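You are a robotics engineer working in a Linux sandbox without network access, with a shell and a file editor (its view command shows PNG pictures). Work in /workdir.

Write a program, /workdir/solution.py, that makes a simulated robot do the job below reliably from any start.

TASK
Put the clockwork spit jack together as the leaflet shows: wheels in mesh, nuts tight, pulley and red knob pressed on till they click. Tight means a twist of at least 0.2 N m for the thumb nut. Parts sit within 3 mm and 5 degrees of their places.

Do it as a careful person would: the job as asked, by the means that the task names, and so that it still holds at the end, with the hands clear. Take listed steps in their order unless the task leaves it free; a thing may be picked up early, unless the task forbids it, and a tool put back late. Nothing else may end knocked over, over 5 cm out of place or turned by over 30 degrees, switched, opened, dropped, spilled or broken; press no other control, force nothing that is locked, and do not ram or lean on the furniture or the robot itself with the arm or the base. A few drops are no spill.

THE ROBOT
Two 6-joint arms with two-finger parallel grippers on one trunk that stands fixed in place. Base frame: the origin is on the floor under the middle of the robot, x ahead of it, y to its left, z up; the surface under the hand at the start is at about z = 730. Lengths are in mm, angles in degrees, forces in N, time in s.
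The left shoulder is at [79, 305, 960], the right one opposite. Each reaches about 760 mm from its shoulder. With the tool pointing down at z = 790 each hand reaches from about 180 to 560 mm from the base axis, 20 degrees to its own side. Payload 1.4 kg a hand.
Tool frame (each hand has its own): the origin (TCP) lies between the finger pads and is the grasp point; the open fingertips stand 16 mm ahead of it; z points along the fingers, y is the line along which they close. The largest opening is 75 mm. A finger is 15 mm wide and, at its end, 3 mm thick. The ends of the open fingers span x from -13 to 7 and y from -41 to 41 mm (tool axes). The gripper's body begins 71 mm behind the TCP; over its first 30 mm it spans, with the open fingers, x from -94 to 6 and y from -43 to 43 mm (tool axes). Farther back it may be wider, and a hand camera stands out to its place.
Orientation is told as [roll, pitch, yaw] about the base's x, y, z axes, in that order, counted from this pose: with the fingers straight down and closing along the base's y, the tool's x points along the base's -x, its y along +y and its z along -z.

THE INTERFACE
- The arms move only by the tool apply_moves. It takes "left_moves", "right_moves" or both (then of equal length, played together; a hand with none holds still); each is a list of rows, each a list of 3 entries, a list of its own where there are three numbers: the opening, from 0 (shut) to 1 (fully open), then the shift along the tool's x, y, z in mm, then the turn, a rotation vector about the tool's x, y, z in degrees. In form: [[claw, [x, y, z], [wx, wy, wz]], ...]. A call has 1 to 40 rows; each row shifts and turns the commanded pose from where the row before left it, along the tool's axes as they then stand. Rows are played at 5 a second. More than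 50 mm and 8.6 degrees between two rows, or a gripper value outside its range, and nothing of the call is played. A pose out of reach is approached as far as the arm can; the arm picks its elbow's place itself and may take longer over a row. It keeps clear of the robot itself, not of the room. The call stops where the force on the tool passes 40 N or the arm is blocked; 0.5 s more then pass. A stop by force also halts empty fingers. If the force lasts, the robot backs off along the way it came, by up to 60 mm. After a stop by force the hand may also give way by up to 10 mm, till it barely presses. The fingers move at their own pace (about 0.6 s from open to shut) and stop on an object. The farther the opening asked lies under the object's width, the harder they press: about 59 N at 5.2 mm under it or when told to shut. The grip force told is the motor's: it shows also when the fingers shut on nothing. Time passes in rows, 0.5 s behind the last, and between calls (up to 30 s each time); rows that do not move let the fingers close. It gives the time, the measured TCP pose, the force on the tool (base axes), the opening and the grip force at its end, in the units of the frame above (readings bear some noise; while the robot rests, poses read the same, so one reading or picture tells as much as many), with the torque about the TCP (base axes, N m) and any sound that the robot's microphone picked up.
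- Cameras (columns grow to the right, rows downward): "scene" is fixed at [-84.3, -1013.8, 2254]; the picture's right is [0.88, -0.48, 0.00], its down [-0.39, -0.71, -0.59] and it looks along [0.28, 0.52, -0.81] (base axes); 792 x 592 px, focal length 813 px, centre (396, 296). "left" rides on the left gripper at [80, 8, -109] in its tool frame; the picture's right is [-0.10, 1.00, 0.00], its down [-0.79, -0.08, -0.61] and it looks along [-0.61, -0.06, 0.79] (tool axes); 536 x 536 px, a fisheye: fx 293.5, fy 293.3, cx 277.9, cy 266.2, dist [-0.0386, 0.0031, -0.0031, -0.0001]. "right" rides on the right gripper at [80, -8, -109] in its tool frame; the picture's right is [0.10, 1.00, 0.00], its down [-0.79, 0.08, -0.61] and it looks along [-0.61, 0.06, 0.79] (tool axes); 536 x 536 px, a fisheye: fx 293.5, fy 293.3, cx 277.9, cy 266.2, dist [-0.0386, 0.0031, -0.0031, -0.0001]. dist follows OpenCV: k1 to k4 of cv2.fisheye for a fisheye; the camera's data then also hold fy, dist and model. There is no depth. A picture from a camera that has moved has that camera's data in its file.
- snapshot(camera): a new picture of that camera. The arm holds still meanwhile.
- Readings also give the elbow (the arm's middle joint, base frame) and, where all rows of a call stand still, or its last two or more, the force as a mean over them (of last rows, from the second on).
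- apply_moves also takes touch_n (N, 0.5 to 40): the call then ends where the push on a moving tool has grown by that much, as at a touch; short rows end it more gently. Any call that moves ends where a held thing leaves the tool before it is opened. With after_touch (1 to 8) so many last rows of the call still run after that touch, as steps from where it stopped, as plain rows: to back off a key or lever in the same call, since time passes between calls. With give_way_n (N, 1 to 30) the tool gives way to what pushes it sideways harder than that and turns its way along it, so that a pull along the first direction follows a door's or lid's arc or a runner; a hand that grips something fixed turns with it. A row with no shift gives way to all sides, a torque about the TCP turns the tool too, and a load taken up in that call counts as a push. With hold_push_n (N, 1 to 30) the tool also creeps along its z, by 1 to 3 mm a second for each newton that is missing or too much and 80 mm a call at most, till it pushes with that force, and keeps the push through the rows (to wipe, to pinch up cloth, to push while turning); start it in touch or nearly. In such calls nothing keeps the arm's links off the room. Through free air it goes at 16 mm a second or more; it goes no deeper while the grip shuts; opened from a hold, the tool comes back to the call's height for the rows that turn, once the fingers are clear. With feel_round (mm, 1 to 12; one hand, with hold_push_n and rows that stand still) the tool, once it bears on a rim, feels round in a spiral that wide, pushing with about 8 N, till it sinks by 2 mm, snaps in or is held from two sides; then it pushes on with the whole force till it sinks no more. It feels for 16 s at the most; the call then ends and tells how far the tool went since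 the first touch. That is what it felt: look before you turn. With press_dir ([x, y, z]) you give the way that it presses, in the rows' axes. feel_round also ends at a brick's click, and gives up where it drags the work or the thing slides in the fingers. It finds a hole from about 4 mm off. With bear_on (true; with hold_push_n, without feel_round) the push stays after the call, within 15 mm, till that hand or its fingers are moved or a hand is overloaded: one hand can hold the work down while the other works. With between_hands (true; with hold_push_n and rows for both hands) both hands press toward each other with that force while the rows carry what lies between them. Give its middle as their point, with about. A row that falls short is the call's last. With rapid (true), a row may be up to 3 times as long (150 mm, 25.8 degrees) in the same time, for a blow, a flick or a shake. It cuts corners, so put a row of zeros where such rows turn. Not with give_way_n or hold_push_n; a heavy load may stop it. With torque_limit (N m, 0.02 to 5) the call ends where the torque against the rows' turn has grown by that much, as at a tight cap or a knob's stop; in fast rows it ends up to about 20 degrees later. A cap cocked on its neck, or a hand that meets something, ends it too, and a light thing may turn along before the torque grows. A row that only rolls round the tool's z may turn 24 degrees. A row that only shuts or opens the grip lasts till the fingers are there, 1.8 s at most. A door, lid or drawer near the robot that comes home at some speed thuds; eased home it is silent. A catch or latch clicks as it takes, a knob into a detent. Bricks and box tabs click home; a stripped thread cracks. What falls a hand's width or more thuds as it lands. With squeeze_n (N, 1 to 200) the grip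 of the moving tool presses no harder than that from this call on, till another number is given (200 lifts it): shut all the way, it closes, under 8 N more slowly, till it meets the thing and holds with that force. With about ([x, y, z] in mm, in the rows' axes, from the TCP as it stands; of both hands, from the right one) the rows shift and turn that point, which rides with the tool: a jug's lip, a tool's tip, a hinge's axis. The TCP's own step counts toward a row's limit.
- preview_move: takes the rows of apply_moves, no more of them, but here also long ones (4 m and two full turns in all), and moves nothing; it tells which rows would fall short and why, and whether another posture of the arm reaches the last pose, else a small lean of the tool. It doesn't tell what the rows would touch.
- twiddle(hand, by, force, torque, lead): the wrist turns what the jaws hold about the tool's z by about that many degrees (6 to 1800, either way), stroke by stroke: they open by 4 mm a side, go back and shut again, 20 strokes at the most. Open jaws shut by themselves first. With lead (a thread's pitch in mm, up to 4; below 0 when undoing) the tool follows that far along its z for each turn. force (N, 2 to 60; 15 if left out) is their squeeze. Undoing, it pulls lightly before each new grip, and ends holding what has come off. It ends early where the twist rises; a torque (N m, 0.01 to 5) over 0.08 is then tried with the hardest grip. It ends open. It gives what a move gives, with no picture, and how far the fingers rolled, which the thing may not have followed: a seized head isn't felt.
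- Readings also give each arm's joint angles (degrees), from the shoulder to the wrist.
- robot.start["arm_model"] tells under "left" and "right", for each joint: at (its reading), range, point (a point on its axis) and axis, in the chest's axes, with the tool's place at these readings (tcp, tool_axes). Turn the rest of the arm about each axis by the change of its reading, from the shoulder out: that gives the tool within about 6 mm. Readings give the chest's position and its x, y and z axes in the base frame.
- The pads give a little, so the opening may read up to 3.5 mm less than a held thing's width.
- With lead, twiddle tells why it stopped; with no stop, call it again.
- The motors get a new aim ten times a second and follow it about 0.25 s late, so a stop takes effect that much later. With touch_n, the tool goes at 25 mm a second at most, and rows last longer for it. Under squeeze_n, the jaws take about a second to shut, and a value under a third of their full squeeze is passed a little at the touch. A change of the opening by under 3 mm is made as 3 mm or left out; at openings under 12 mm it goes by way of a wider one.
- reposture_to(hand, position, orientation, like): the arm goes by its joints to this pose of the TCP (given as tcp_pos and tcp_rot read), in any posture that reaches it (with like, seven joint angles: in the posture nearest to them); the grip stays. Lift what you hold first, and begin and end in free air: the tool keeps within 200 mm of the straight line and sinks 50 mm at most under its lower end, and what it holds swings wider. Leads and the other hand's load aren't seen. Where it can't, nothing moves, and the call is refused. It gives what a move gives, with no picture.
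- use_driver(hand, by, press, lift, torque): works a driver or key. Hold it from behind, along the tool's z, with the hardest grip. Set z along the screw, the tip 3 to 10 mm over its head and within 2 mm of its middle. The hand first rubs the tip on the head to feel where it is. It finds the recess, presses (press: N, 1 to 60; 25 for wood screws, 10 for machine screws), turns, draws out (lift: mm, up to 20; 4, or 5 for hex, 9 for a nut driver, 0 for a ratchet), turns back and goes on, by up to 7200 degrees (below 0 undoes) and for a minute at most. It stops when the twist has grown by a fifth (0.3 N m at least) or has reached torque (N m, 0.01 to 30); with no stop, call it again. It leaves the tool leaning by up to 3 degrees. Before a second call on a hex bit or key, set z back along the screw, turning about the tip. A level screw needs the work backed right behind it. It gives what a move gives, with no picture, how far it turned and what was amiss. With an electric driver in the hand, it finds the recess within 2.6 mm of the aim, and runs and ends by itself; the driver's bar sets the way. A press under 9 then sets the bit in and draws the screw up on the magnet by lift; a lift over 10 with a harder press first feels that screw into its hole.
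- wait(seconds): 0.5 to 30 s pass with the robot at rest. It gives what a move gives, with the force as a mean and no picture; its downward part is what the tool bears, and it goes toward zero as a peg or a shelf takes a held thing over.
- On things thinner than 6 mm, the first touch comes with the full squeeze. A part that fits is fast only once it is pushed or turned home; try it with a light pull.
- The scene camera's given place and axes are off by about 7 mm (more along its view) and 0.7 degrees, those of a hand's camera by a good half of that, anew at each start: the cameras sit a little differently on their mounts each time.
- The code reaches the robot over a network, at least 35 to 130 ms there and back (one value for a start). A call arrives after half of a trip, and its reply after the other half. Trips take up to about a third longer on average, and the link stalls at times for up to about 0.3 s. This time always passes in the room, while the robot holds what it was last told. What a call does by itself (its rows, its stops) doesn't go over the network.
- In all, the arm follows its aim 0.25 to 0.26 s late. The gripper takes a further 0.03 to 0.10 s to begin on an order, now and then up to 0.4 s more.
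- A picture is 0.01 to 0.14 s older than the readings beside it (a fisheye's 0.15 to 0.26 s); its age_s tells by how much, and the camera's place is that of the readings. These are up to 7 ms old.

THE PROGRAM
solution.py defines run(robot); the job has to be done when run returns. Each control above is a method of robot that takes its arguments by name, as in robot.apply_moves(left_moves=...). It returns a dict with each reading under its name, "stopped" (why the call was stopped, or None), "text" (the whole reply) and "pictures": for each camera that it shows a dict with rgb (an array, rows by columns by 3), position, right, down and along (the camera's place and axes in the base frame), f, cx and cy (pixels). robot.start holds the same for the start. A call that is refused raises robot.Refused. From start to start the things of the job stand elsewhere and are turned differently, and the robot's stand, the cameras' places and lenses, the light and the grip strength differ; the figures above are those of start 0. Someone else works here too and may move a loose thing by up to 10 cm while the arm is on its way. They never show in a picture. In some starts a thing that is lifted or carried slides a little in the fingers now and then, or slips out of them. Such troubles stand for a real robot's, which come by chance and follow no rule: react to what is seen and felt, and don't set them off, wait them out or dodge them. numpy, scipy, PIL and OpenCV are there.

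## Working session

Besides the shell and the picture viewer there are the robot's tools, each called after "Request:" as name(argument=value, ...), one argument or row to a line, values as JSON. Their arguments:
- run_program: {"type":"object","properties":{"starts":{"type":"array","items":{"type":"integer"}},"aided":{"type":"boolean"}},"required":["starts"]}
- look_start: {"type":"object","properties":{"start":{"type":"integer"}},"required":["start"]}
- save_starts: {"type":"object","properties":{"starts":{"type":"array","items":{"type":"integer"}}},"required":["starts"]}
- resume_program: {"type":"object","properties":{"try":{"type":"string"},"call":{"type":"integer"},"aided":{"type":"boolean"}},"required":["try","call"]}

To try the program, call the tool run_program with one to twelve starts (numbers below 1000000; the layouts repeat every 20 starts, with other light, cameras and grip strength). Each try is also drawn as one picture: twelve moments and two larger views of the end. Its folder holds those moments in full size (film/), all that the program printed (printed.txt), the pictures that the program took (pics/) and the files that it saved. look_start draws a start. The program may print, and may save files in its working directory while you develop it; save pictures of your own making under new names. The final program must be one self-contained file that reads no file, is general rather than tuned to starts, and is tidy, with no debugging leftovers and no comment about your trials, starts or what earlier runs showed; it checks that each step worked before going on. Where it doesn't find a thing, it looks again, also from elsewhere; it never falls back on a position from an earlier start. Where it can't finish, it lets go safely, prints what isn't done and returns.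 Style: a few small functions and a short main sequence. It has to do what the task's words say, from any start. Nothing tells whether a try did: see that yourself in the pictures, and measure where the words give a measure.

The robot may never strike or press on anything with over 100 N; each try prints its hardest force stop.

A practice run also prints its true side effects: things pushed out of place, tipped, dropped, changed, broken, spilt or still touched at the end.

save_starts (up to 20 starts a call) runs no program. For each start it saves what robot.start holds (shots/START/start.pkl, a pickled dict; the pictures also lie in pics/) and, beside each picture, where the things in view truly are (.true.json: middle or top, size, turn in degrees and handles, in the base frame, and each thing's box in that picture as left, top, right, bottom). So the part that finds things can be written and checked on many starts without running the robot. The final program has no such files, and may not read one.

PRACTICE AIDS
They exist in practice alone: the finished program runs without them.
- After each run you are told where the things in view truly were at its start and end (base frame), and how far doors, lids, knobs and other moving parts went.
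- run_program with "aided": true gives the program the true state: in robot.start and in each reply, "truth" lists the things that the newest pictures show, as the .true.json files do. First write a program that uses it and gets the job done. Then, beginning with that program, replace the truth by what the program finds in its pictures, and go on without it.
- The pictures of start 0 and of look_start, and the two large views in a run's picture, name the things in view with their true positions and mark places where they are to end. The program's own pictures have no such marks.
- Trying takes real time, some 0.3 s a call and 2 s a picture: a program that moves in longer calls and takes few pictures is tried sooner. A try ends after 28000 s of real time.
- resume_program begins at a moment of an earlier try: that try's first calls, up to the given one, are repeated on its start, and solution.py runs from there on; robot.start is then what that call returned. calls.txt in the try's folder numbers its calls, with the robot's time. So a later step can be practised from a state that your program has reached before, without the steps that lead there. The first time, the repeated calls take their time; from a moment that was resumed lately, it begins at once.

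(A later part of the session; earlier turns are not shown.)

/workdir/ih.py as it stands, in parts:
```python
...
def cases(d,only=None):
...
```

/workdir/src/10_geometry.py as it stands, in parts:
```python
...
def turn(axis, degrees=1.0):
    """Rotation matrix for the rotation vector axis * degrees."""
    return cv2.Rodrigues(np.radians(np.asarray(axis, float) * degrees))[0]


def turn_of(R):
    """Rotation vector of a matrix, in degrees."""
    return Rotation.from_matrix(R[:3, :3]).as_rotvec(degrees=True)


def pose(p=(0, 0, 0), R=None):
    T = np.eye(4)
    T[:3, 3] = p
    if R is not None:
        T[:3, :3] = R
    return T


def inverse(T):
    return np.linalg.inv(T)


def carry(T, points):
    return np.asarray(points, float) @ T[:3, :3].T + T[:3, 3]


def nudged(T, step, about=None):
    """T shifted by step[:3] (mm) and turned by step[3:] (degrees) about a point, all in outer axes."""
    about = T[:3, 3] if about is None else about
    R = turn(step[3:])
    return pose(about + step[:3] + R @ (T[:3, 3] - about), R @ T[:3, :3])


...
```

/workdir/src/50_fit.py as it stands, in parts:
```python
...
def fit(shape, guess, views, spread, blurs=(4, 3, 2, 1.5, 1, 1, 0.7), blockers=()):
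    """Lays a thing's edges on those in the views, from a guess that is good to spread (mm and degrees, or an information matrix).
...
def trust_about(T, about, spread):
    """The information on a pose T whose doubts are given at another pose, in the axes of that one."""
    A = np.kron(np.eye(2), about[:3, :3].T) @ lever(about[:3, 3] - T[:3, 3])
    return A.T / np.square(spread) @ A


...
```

View /workdir/v/s0.png

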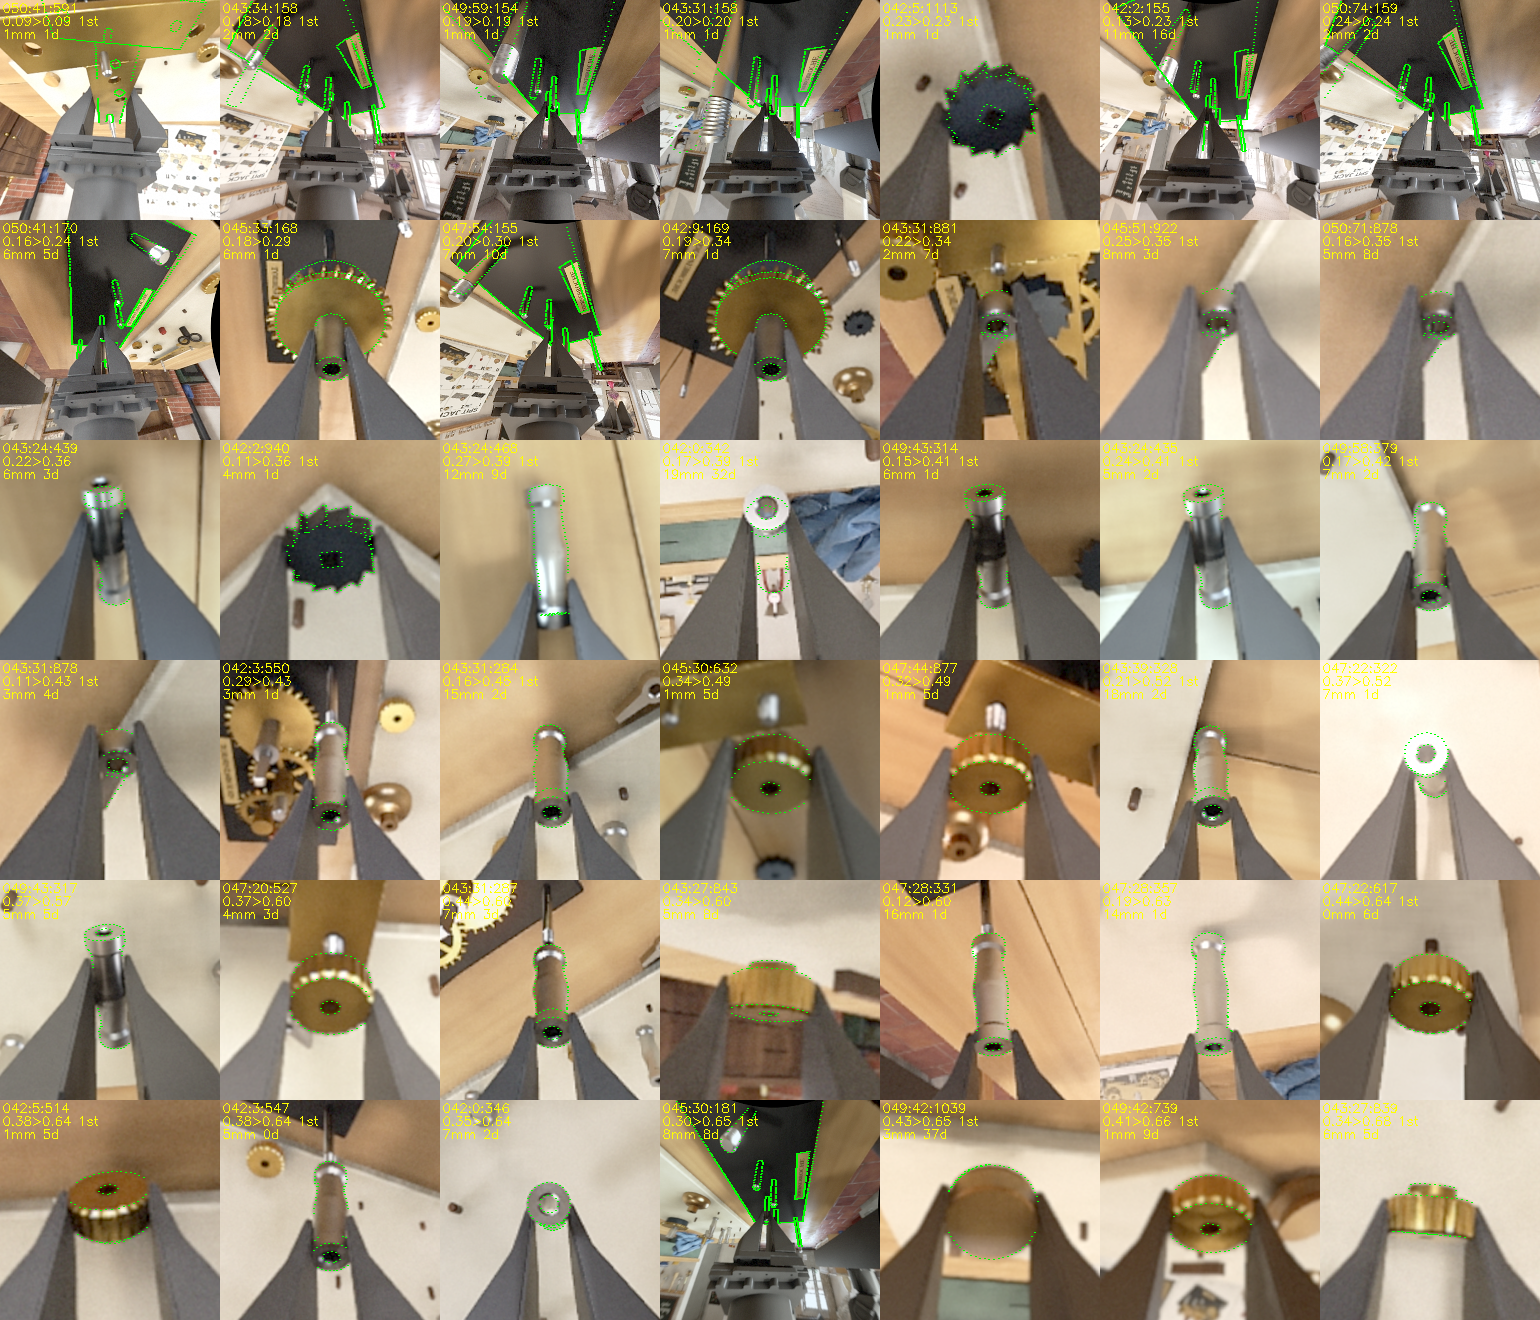

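```bash
cd /workdir; export OMP_NUM_THREADS=1 OPENBLAS_NUM_THREADS=1; cat > _t.py <<'EOF'
from ih import *
import dev
dev.say=lambda *a:0
for run,n in [('043_start34',158),('049_start59',154),('043_start31',158),('042_start2',155),('050_start74',159),('050_start41',170),('047_start54',155),('050_start41',591)]:
    for tag,arm,v in cases('/workdir/runs/'+run,[n]):
        tool=arm.tool(); k=arm.thing.kind; best=(0,)
        for tilt,spin in product(range(-40,41,5),range(-18,19,6)):
            g=tool@pose([0,0,8])@pose(R=turn([0,1,0],tilt))@pose([0,0,-8])@arm.held; g=nudged(g,np.r_[0,0,0,g[:3,2]*spin],carry(tool,[0,0,8]))
            T,sh,_=fit(k.shape,g,[v],trust_about(g,tool,[4,1,4,2,4,4]),(6,4,3,2,1.5,1,1,.7))
            if sh>best[0]: best=(sh,T)
        H=inverse(tool)@best[1]; D=H@inverse(arm.held)
        print(tag,round(best[0],2),'shift',D[:3,3].round(1),'turn',turn_of(D).round(1),'axis',arm.held[:3,2].round(2))
EOF
python3 _t.py
```

```text
043:34:158 0.61 shift [6.2 0.6 1.6] turn [ 3.1 -6.8  6.3] axis [-0.49 -0.   -0.87]
049:59:154 0.65 shift [ 3.7  0.9 -2. ] turn [ 2.5 -0.6  4.1] axis [-0.49 -0.   -0.87]
043:31:158 0.62 shift [0.4 0.9 1.1] turn [ 3.3 -0.4  3.4] axis [-0.64  0.   -0.77]
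042:2:155 0.65 shift [2.  0.4 1. ] turn [ 2.4 -9.8  3.6] axis [-0.64  0.   -0.77]
050:74:159 0.36 shift [ 4.   0.7 -0.4] turn [ 1.6 -4.3  3.7] axis [-0.5  -0.   -0.87]
050:41:170 0.64 shift [ 2.8 -0.4  3.9] turn [-1.6 -4.5 -4.5] axis [-0.34  0.   -0.94]
047:54:155 0.61 shift [ 3.5  0.5 -2.1] turn [ 2.5 -5.9  5. ] axis [-0.5   0.   -0.86]
050:41:591 0.16 shift [-0.8  0.5  0.7] turn [-2.9  5.7 -8. ] axis [-0.17 -0.   -0.99]
```

```bash
cd /workdir && ls && wc -l src/*
```

```text
_e.py
_o.txt
_s.py
_t.py
_t2.py
_t3.py
_t4.py
al.py
ba.py
base.py
build.py
ck.py
dev.py
dry.py
ed.py
errm.py
flips.py
ghost.py
hands.py
ih.py
kin.py
l.sh
lint.py
m_frame.py
m_grip.py
m_grip2.py
m_parts.py
meas.py
mont.py
mv.py
pics
runs
sheet.py
shots
solution.py
src
src_043
src_048tidy
st.py
start0
summ.py
t
tr.sh
tru.py
v
    17 src/05_head.py
    99 src/10_geometry.py
   122 src/20_shapes.py
    78 src/25_models.py
    82 src/27_kinds.py
   104 src/30_views.py
   218 src/40_arm.py
    23 src/50_fit.py
    97 src/55_calib.py
   178 src/57_find.py
   224 src/60_bench.py
   248 src/62_look.py
   113 src/65_plan.py
   160 src/70_handle.py
   235 src/75_seat.py
    77 src/80_main.py
    17 src/90_run.py
  2092 total
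```

```bash
cd /workdir && cat src/62_look.py src/70_handle.py
```

```text
# ---------------------------------------------------------------- finding things

SURE, LIKELY = 30, 14    # merits of a match
DISCS = {nut: 9.5, ratchet: 4.5, pulley: 6.5, knob: 7}    # parts that look much the same turned over about this height
ROUND_FRAME = [((-120, 120, 250), -60), ((-220, 0, 200), 0), ((-100, -60, 260), 60),    # places and rolls of the left camera
               ((-40, 200, 230), 60), ((-200, 150, 330), -30), ((-60, 40, 240), -90)]


def overlaps(kind, T, bodies):
    """Whether a part at this pose would lie inside one of the bodies."""
    points = carry(T, kind.shape.skin(4.0))
    return any((shape.distance(carry(inverse(B), points)) < -1).mean() > 0.08 for shape, B in bodies)


def squared(T, views):
    """The ratchet's pose, turned by whole teeth till its square hole lies as the views show it."""
    flat, corners = np.add.outer(np.arange(-8, 8.1, 0.4), 1j * np.arange(-8, 8.1, 0.4)), 0
    for view in views:
        seen = fit(RATCHET, T, [view], np.array([1.5, 1.5, 1, 0.5, 0.5, 1]), (2, 1.5, 1, 0.7))[0]
        face = np.dstack([flat.real, flat.imag, np.full(flat.shape, 9.0 * (carry(inverse(T), view.eye)[2] > 4.5))])
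        grey = sample(view.rgb, view.project(carry(seen, face))).mean(2)
        hollow = np.abs(grey - np.median(grey[np.abs(flat) > 5.5])) * (np.abs(flat) < 6)
        hollow = np.minimum(hollow, np.median(hollow[np.abs(flat) < 3]))
        offset = flat - np.average(flat, weights=hollow ** 2 + 1e-9)
        corners -= (hollow * np.exp(4j * np.angle(offset) - (np.abs(offset) - 3.7) ** 2 / 1.6)).sum()
    return T @ pose(R=turn(UP, 30 * round(np.angle(corners, deg=True) / 120)))


def borne_out(kind, T, view):
    """How much the finer edges of a disc speak for its pose, and the shade in its bore if that is open below only."""
    T = fit(kind.shape, T, [view], np.array([1.5, 1.5, 1.5, 4, 4, 4]), (2, 1.5, 1, 1, 0.7, 0.7))[0]
    found, count = view.pull(kind.shape, T, (), 0.7)[2:]
    rim = np.array([turn(UP, angle)[:, 0] for angle in range(0, 360, 30)]) * kind.shape.radius
    bore, face = np.median(sample(view.rgb, view.project(carry(T, [0.12 * rim, 0.5 * rim]))).mean(2), 1)
    shown = kind in (pulley, knob) and unit(T[:3, 3] - view.eye) @ T[:3, 2] > 0.25
    return found - 0.3 * count + shown * 30 * (min(np.log((face + 5) / (bore + 5)), 0.6) - 0.25)


def turned_over(kind, T, views):
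    """By how much the views bear out a disc's pose better if it is turned over."""
    over = [T @ pose([0, 0, 2 * DISCS[kind]], OVER @ turn(UP, yaw)) for yaw in (0, 10, 20)[:3 if kind is ratchet else 1]]
    poses = [fit(kind.shape, guess, views, np.array([2, 2, 2, 6, 6, 6]), (2, 1.5, 1, 1))[0] for guess in [T, *over]]
    merits = [sum(borne_out(kind, guess, view) for view in views) + 3 * guess[2, 2] for guess in poses]
    say('way up', kind.name, round(angle_between(T[:3, 2], UP)), len(views), np.round(merits))
    return max(merits[1:]) - merits[0]


def examine(bench, kind, point, views, floors=()):
    """How much speaks for a part that lies anyhow near a point, on the table or at one of the given heights, and its pose."""
    views, bodies, R = best_views(views, point), bench.bodies_near(point) + [(LEAFLET, bench.mat.T)], attitudes(kind)
    floors = [*floors, *[MAT_TOP + BLOCKS[2]] * (kind is bridge), *bench.floors(point)]
    merit, T = recognise(kind, R, point, floors, views, bodies) if views else (0, None)
    if merit > LIKELY / 2 and kind in DISCS and turned_over(kind, T, views) > 0:
        merit, T = recognise(kind, R[R[:, :, 2] @ T[:3, 2] < -0.9], carry(T, kind.shape.middle), floors, views, bodies)
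    if T is None or overlaps(kind, T, bodies + [(MAT_SHAPE, raised(bench.mat.T, -2))]):
        return 0, None
    T = raised(T, max(0, TABLE_TOP - carry(T, kind.shape.corners)[:, 2].min()))
    return merit, squared(T, views) if kind is ratchet else kind.nearest(T, pose()) if kind is pillar else T


def confirm(bench, thing, views):
    """How much speaks for a thing lying about as it did, and its pose now."""
    R = np.array([turn(UP, angle) @ thing.T[:3, :3] for angle in (0, -5, 5, -10, 10)])
    merit, T = recognise(thing.kind, R, thing.middle, [thing.bottom], views, bench.bodies_near(thing.middle, thing))
    return (0, None) if T is None else (merit, thing.kind.nearest(T, thing.T))


def best_guess(bench, kind, centre, clues):
    """The rough merit of a part's best match near a centre, its kind and its middle."""
    poses, scores = matches(kind, attitudes(kind), bench.floors(centre), clues)
    return 0.55 * scores[0], kind, carry(poses[0], kind.shape.middle)


def guesses_from(bench, views, clear):
    """For each heap in the views that is so clear, a guess of each missing kind."""
    grid = carry(bench.mat.T, np.stack(np.meshgrid(np.arange(-330, 125, 3), np.arange(-550, 551, 3), [0], indexing="ij"), -1)[:, :, 0])
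    heaps, found = clutter(views, grid, [bench.mat.body] + [thing.body for thing in bench.things]), []
    peaks = (heaps == cv2.dilate(heaps, np.ones((7, 7)))) & (heaps > clear)
    for centre in grid[1:-1, 1:-1][peaks[1:-1, 1:-1]] + 13 * UP:
        bodies = bench.bodies_near(centre)
        if all(shape.distance(carry(inverse(T), centre - np.outer([0, 6, 20], UP))).min() > 9 for shape, T in bodies):
            clues = [Evidence(view, centre, bodies) for view in best_views(views, centre)]
            found += [best_guess(bench, kind, centre, clues) for kind in bench.missing if clues]
    return found


def guesses_on_jack(bench, views, kind):
    """Guesses of a part that may have fallen on the jack."""
    for centre in carry(bench.frame.T, list(product(range(-96, 97, 24), range(-48, 49, 24), [0]))):
        centre[2] = max(bench.floors(centre)) + 8
        if clues := [Evidence(view, centre, bench.bodies_near(centre)) for view in best_views(views, centre, 4)]:
            yield best_guess(bench, kind, centre, clues)


def take_stock(bench, views, guesses, least):
    """Adds those of the missing parts that the views show near the guesses, the surest first."""
    queue = [(*guess, None, None) for guess in guesses]
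    while queue := sorted((entry for entry in queue if entry[0] > least and entry[1] in bench.missing), key=lambda entry: entry[0]):
        merit, kind, point, T, neighbours = queue.pop()
        bodies = bench.bodies_near(point, reach=45)
        if neighbours == len(bodies):
            bench.things.append(Thing(kind.shape, T, kind))
            bench.things[-1].sure = upright(T, 2) and merit > SURE
            say('found', kind.name, round(merit), point, round(angle_between(T[:3, 2], UP)))
        elif all(shape.distance(carry(inverse(B), point[None]))[0] > 2 for shape, B in bodies):
            merit, T = examine(bench, kind, point, views)
            if T is not None:
                point = carry(T, kind.shape.middle)
                queue.append((merit, kind, point, T, len(bench.bodies_near(point, reach=45))))


def review(bench, views):
    """Forgets the loose parts that the views show to be gone."""
    for thing in bench.loose:
        near = [view for view in best_views(views, thing.middle, 4) if np.linalg.norm(view.eye - thing.middle) < 320]
        if len(near) > 1 and sum(view.sees(thing.middle[None], bench.bodies_near(thing.middle, thing))[0] for view in near) > 1:
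            merit = confirm(bench, thing, near)[0]
            say('review', thing.kind.name, round(merit))
            if merit < LIKELY:
                bench.things.remove(thing)


def survey(bench, depths):
    """Pictures of the whole length of the mat, at these distances beyond its middle."""
    views = []
    for arm in bench.arms[::-1]:
        side = np.sign(arm.base[1])
        for row, y in enumerate((70, 250, 430)):
            for column, x in enumerate(depths[::(-1) ** row]):
                for aside in (-100, 100)[::(-1) ** column]:
                    offset = np.array([-60 if aside * x > 0 else 20, side * aside, 215])
                    views += bench.look_at(arm, carry(bench.mat.T, [x, side * y, 0]), offset)
    return views


def look_round(bench, point, height):
    """Pictures of a point from four sides."""
    arm = min(bench.arms, key=lambda arm: np.linalg.norm(arm.base - point))
    outward = heading(point - arm.base)
    offsets = [turn(UP, outward + angle) @ [0.55 * height, 0, height] for angle in (30, 120, 210, 300)]
    return [steadied(view, bench.mat) for offset in offsets for view in bench.look_at(arm, point, offset)]


def inspect(bench, thing):
    """Looks closely at a part whose pose is in doubt."""
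    views, floors = look_round(bench, thing.middle, 160), [thing.bottom] * int(thing.bottom > MAT_TOP + 5)
    bench.things.remove(thing)
    merit, T = examine(bench, thing.kind, thing.middle, views, floors)
    if merit > LIKELY:
        merit, T = max((merit, T), examine(bench, thing.kind, carry(T, thing.shape.middle), views, floors), key=lambda found: found[0])
    say('inspect', thing.kind.name, round(merit), T is not None and (thing.kind.apart(T, thing.T), round(angle_between(T[:3, 2], UP))))
    snap(views[0], thing.middle, thing.shape.radius + 25, [(thing.shape, thing.T if T is None else T)], f'inspect {merit:.0f}')
    if merit < LIKELY / 2 or merit < LIKELY and thing.kind.apart(T, thing.T)[0] > 2:
        bench.lost[thing.kind] = thing.middle
        raise Stuck(f"the {thing.kind.name} isn't where it was")
    thing.T, thing.sure = T, True
    bench.things.append(thing)


def find_jack(bench):
    """Looks for the frame, with all that sits on it, round the place where it last was."""
    kind, middle = Kind("jack", bench.jack(), frame.weight, [], [0]), bench.frame.middle
    views, tried = look_round(bench, middle, 260), []
    for x, y in product(range(-110, 111, 55), repeat=2):
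        clues = [Evidence(view, middle + [x, y, 0], (), cell_for(kind)) for view in views]
        poses, scores = matches(kind, attitudes(kind), (MAT_TOP, TABLE_TOP), clues)
        tried.append((scores[0], poses[0]))
    tried.sort(key=lambda pair: -pair[0])
    fits = [fit(kind.shape, T, views, np.array([6, 6, 6, 3, 3, 4]), (6, 4, 3, 2, 1.5, 1, 1)) for _, T in tried[:5]]
    T, share, _ = max(fits, key=lambda found: found[1])
    say('find jack', [round(f[1], 2) for f in fits], gap(T, bench.frame.T))
    snap(views[0], carry(T, FRAME.middle), 140, [(kind.shape, T)], f'refound {share:.2f}')
    if share < 0.3:
        raise Stuck("the frame is nowhere to be seen")
    bench.move_jack(level(T, min(MAT_TOP, TABLE_TOP, key=lambda floor: abs(floor - T[2, 3]))) if upright(T, 2) else T)
    bench.frame.sure = True


def search(bench, kind):
    """Looks for a part: round the place where it was lost, all over the table, each time from other places, and on the jack."""
    views, count = [], len([thing for thing in bench.things if thing.kind is kind])
    depths = np.array([-230, -100, 60]) + 35 * ((bench.in_vain + 1) % 3 - 1)
    stages = [(lambda: look_round(bench, np.r_[bench.lost.pop(kind)[:2], MAT_TOP], 215), 0.5, SURE),
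              (lambda: [steadied(view, bench.mat) for view in survey(bench, depths)], 0.58, SURE),
              (lambda: look_round(bench, bench.frame.middle, 190), None, SURE), (list, 0.4, LIKELY)]
    for look, clear, least in stages[kind not in bench.lost:]:
        views += look()
        review(bench, views)
        take_stock(bench, views, guesses_from(bench, views, clear) if clear else guesses_on_jack(bench, views, kind), least)
        if len([thing for thing in bench.things if thing.kind is kind]) > count:
            return
    bench.in_vain += 1
    raise Stuck(f"a {kind.name} is nowhere to be seen")


def find_missing(bench, kinds):
    """Searches for the parts of these kinds whose places aren't known, so that nothing is put down on them."""
    for kind in kinds:
        if kind in bench.missing:
            with suppress(Stuck):
                search(bench, kind)


def recalibrate(bench, views, sightings):
    calibrate(bench.arms, sightings)
    for view in views:
        view.arm.own(view, view.q, view.width)


def first_sight(bench):
    """Finds each camera's place on its mount, and about where the frame stands."""
    best = (None, 0.0)
    for x, y in (540, 60), (560, 220), (640, 0):
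        for arm in bench.arms:
            side = np.sign(arm.base[1])
            for view in bench.look_at(arm, np.array([x, side * y, MAT_TOP]), np.array([-170, side * 120, 290])):
                arm.grip(15)
                find_mount(arm, [view, arm.look()])
                best = max(best, find_frame(arm.own(view, view.q, view.width)), key=lambda found: found[1])
        if best[1] > 0.4:
            return best[0][:3, 3]
    raise Stuck("the frame is nowhere to be seen")


def get_bearings(bench):
    """Calibrates the arms and their cameras on the frame and the mat, and takes stock of the parts."""
    target, views = first_sight(bench) + 20 * UP, []
    for arm, (offset, roll) in product(bench.arms, ROUND_FRAME):
        side = np.sign(arm.base[1])
        views += bench.look_at(arm, target, np.multiply(offset, [1, side, 1]), roll * side)
    found = [(view, T, information) for view in views for T, share, information in [find_frame(view)] if share > 0.4]
    found = [(view, T, information) for view, T, information in found if sum(T[:3, 0] @ other[:3, 0] for _, other, _ in found) > 0]
    if len(found) < 4:
        raise Stuck("the frame doesn't show clearly")
    bench.frame.T = level(found[0][1], MAT_TOP)
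    recalibrate(bench, views, [Sighting(view, bench.frame, inverse(view.T) @ T, information) for view, T, information in found])
    recalibrate(bench, views, sightings_of(bench.frame, views))
    bench.mat.T = find_mat(views, bench.frame.T[:3, 3])[0]
    views += survey(bench, (-100, 60))
    for _ in range(2):
        near = [view for view in views if np.linalg.norm(view.eye - bench.frame.middle) < 400]
        recalibrate(bench, views, sightings_of(bench.frame, near) + sightings_of(bench.mat, views, [bench.frame.body]))
    for arm in bench.arms:
        arm.white = white_of([view for view in views if view.arm is arm][-6:], bench.mat)
    bench.things, bench.frame.sure, views = [bench.frame], True, [steadied(view, bench.mat) for view in views]
    take_stock(bench, views, [(np.inf, bridge, carry(bench.mat.T, BLOCKS))], SURE)
    take_stock(bench, views, guesses_from(bench, views, 0.58), LIKELY)
    find_missing(bench, bench.missing)
# ---------------------------------------------------------------- picking up and putting down

IN_HAND = np.array([2.0, 0.5, 1.0, 0.7, 1.5, 1.0])    # doubts on a held part's pose, in the tool's axes
SLID = np.array([3.0, 0.5, 3.0, 0.7, 6.0, 1.0])


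def between_pads(held, grasp):
    """A part's pose in the tool's axes once the pads have squared it."""
    held = pose(R=swing(held[:3, :3] @ grasp.T[:3, 1], np.array([0, 1.0, 0]))) @ held
    return pose([0, -carry(held, grasp.T[:3, 3])[1], 0]) @ held


def in_hand(arm, view):
    """Measures how a part lies in the fingers, where it may have slid; gives the share of its edges that show."""
    kind, view, middle = arm.thing.kind, copy(view), carry(arm.held, arm.thing.shape.middle)
    tool = pose(R=swing(unit(middle - arm.camera()[:3, 3]), -UP))    # as if the camera looked straight down at it
    view.T = tool @ arm.camera()
    clue = Evidence(view, carry(tool, middle), (), cell_for(kind))
    slides = np.array(list(product(range(-8, 9, 2), range(-8, 17, 2), range(-36, 37, 3))))
    poses = np.array([tool @ pose([x, 0, z], turn([0, 1, 0], tilt)) @ arm.held for x, z, tilt in slides])
    odds, tried = clue.support(kind, poses)[:, SHIFT, SHIFT] * (1 - np.linalg.norm(slides / [60, 100, 150], axis=1)), []
    for guess, spread, usual in [(tool @ arm.held, IN_HAND, 1.35), *[(T, SLID, 1) for T in poses[np.argsort(-odds)[:9:3]]]]:
        T, share, _ = fit(kind.shape, guess, [view], trust_about(guess, tool, spread))
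        tried.append((usual * share, share, clue.support(kind, T[None])[0, SHIFT, SHIFT], inverse(tool) @ T))
    best = max((entry for entry in tried if entry[2] >= tried[0][2]), key=lambda entry: entry[0])
    say('in hand', *[(round(e[1], 2), round(e[2]), gap(e[3], arm.held)) for e in (tried[0], max(tried[1:], key=lambda e: e[0]))], 'SLID' * (best is not tried[0]))
    snap(view, carry(tool, middle), kind.shape.radius + 20, [(kind.shape, tool @ best[3])], f'hand {best[1]:.2f}')
    arm.held = best[3]
    return best[1]


def approach(bench, arm, thing, grasp):
    """Brings the open hand over a part and makes sure of its pose."""
    tool = arm.wish = thing.T @ grasp.T
    rise = max(25, thing.top + 8 - carry(tool, fingers(0).corners)[:, 2].min())
    bench.go(arm, eased(arm, raised(tool, rise)), bench.relief().opening_at(tool, grasp.width))
    view = arm.look()
    if thing.seat:    # on its peg it goes with the jack, which shows better
        follow_jack(bench, view)
        return
    merit, T = confirm(bench, thing, [view])
    say('approach', thing.kind.name, arm.side, round(merit), T is not None and gap(T, thing.T), grasp.width, grasp.T[:3, 3], grasp.T[:3, 2])
    snap(view, thing.middle, thing.shape.radius + 25, [(thing.shape, thing.T if T is None else T)], f'pick {merit:.0f}')
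    if merit < LIKELY / 2 or thing.kind.apart(T, thing.T)[0] > max(6, thing.shape.radius / 10) + 2 * len(arm.shunned):
        thing.sure = False
        raise Stuck(f"the {thing.kind.name} isn't where it was")
    thing.T = T


def pick(bench, arm, thing, grasp):
    """Takes a part up till it hangs clear."""
    approach(bench, arm, thing, grasp)
    tool, thing.sure = eased(arm, thing.T @ grasp.T, drawn=0), False
    if thing is bench.frame or footing(bench.frame.T, thing.middle) > 0:
        thing.origin = thing.T
    beside = eased(arm, bench.relief().way_in(tool, arm.width), drawn=0)
    say('way in', (beside - tool)[:3, 3])
    arm.move(raised(beside, 14), 8)
    hindered = np.linalg.norm(arm.settle(raised(beside, 12), 1.5)) > 8 or arm.move(beside, 4)
    if hindered or np.linalg.norm(miss := arm.settle(tool, 1.5, tries=3)) > 5:
        say('at', (tool - arm.tool())[:3, 3], arm.bias)
        raise Stuck(f"the fingers don't get round the {thing.kind.name}")
    say('at', (tool - arm.tool())[:3, 3], arm.bias)
    arm.grip(0, squeeze_n=60)
    if abs(arm.width + 1.5 - grasp.width) > 3.5:
        raise Stuck(f"the fingers missed the {thing.kind.name}")
    bench.things.remove(thing)
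    arm.thing, arm.held, thing.seat, thing.clicked = thing, between_pads(inverse(arm.tool()) @ thing.T, grasp), None, False
    if thing is not bench.frame:    # which is too heavy to be held still at arm's length
        arm.move(eased(arm, raised(tool, bench.relief().rise(*thing.body))), 6)
        if (in_hand(arm, arm.look()) < 0.24 or np.linalg.norm(miss[:2]) > 3.3) and len(arm.shunned) < 3:
            raise Stuck(f"the {thing.kind.name} may sit badly in the fingers")


def steer(arm, goal, offset, step=3.0):
    """Moves a held part toward an offset from a pose; gives the offset that it gets to."""
    arm.move(pose(offset) @ goal @ inverse(arm.held), step)
    return (arm.part - goal)[:3, 3]


def withdraw(bench, arm, rise):
    """Opens the fingers, draws them out from under whatever overhangs them, and lifts the hand."""
    arm.grip(bench.relief().opening_at(arm.tool(), arm.width + 1.5))
    if arm.tool()[2, 2] > -0.8 and bench.relief().hand_room(arm.tool()[None], arm.width)[0] < -3:
        arm.move(eased(arm, pose(-12 * unit(arm.tool()[:3, 2] * [1, 1, 0])) @ arm.tool()), 3)
        arm.move(eased(arm, arm.tool() @ pose([0, 0, -20])), 6)
    arm.move(eased(arm, raised(arm.tool(), rise)), 6)


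def let_go(bench, arm, T):
    """Eases off and leaves a part, which is taken to be at this pose."""
    thing, arm.thing = arm.thing, None
    arm.relax()
    thing.T = T
    bench.things.append(thing)
    withdraw(bench, arm, max(25, thing.top + 6 - carry(arm.tool(), fingers(0).corners)[:, 2].min()))


def put_down(bench, arm, end):
    """Sets a held part down on the table or the mat."""
    bench.go(arm, raised(end, 20) @ inverse(arm.held))
    in_hand(arm, arm.look())
    end = arm.thing.kind.nearest(end, arm.part)
    steer(arm, end, 8 * UP, 5)
    at = steer(arm, end, -3 * UP, 2)
    if at[2] < -1.5 or arm.force[2] < 1:
        at = steer(arm, end, [*at[:2], at[2] - 4], 2)
    say('down', gap(arm.part, end), arm.force)
    arm.thing.sure = upright(end, 2)
    let_go(bench, arm, pose([*at[:2], 0]) @ end)


def fetch(bench, choose, goal):
    """Takes up a part, if need be by way of other places, so that it can be put at the goal; gives the arm that holds it."""
    for _ in range(5):
        thing = choose()
        if not thing.sure:
            inspect(bench, thing)
        arm, grasp, stops = plan(bench, thing, goal)
        pick(bench, arm, thing, grasp)
        stop, end = next_stop(bench, arm, stops)
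        if stop is goal:
            return arm
        put_down(bench, arm, end)
    raise Stuck(f"the {thing.kind.name} doesn't come to lie right")


def unload(bench, arm):
    """Leaves a hand empty and in free air; what it holds goes to a free spot, or back where it came from."""
    thing, arm.push = arm.thing, 0.0
    if thing and arm.width > 1.2:
        with suppress(Stuck):
            arm.move(eased(arm, raised(arm.tool(), bench.relief().rise(thing.shape, arm.part))), 6)
            thing.T = arm.part
            homes = [Stop(thing.origin @ thing.kind.twins, REGRASP, 25, False)] if thing.origin is not None else []
            put_down(bench, arm, next_stop(bench, arm, [*rests(bench, thing, free_spots(bench, thing), True), *homes])[1])
    if arm.thing and arm.width > 1.2:    # for want of a better place it is lowered till it touches
        with suppress(Stuck):
            arm.move(eased(arm, raised(arm.tool(), TABLE_TOP - carry(arm.part, thing.shape.corners)[:, 2].min())), 5, touch_n=6)
    if arm.thing is bench.frame:
        thing.T = level(arm.part, MAT_TOP)
        bench.things.append(thing)
    elif arm.thing:
        bench.lost[thing.kind] = arm.tool()[:3, 3]
    if thing:
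        thing.sure, arm.thing = False, None
    if arm.claw == 0 or bench.relief().hand_room(arm.tool()[None], arm.width)[0] < 8:
        arm.relax()
        withdraw(bench, arm, 40)


def recover(bench):
    """After a mishap: empties the hands, shuns the pose that failed, and makes sure of the frame and of what was lost."""
    for arm in bench.arms:
        arm.shunned, arm.wish = arm.shunned + [arm.wish] * (arm.wish is not None), None
        unload(bench, arm)
        arm.wish = None
    if not bench.frame.sure:
        find_jack(bench)
    find_missing(bench, list(bench.lost))
```

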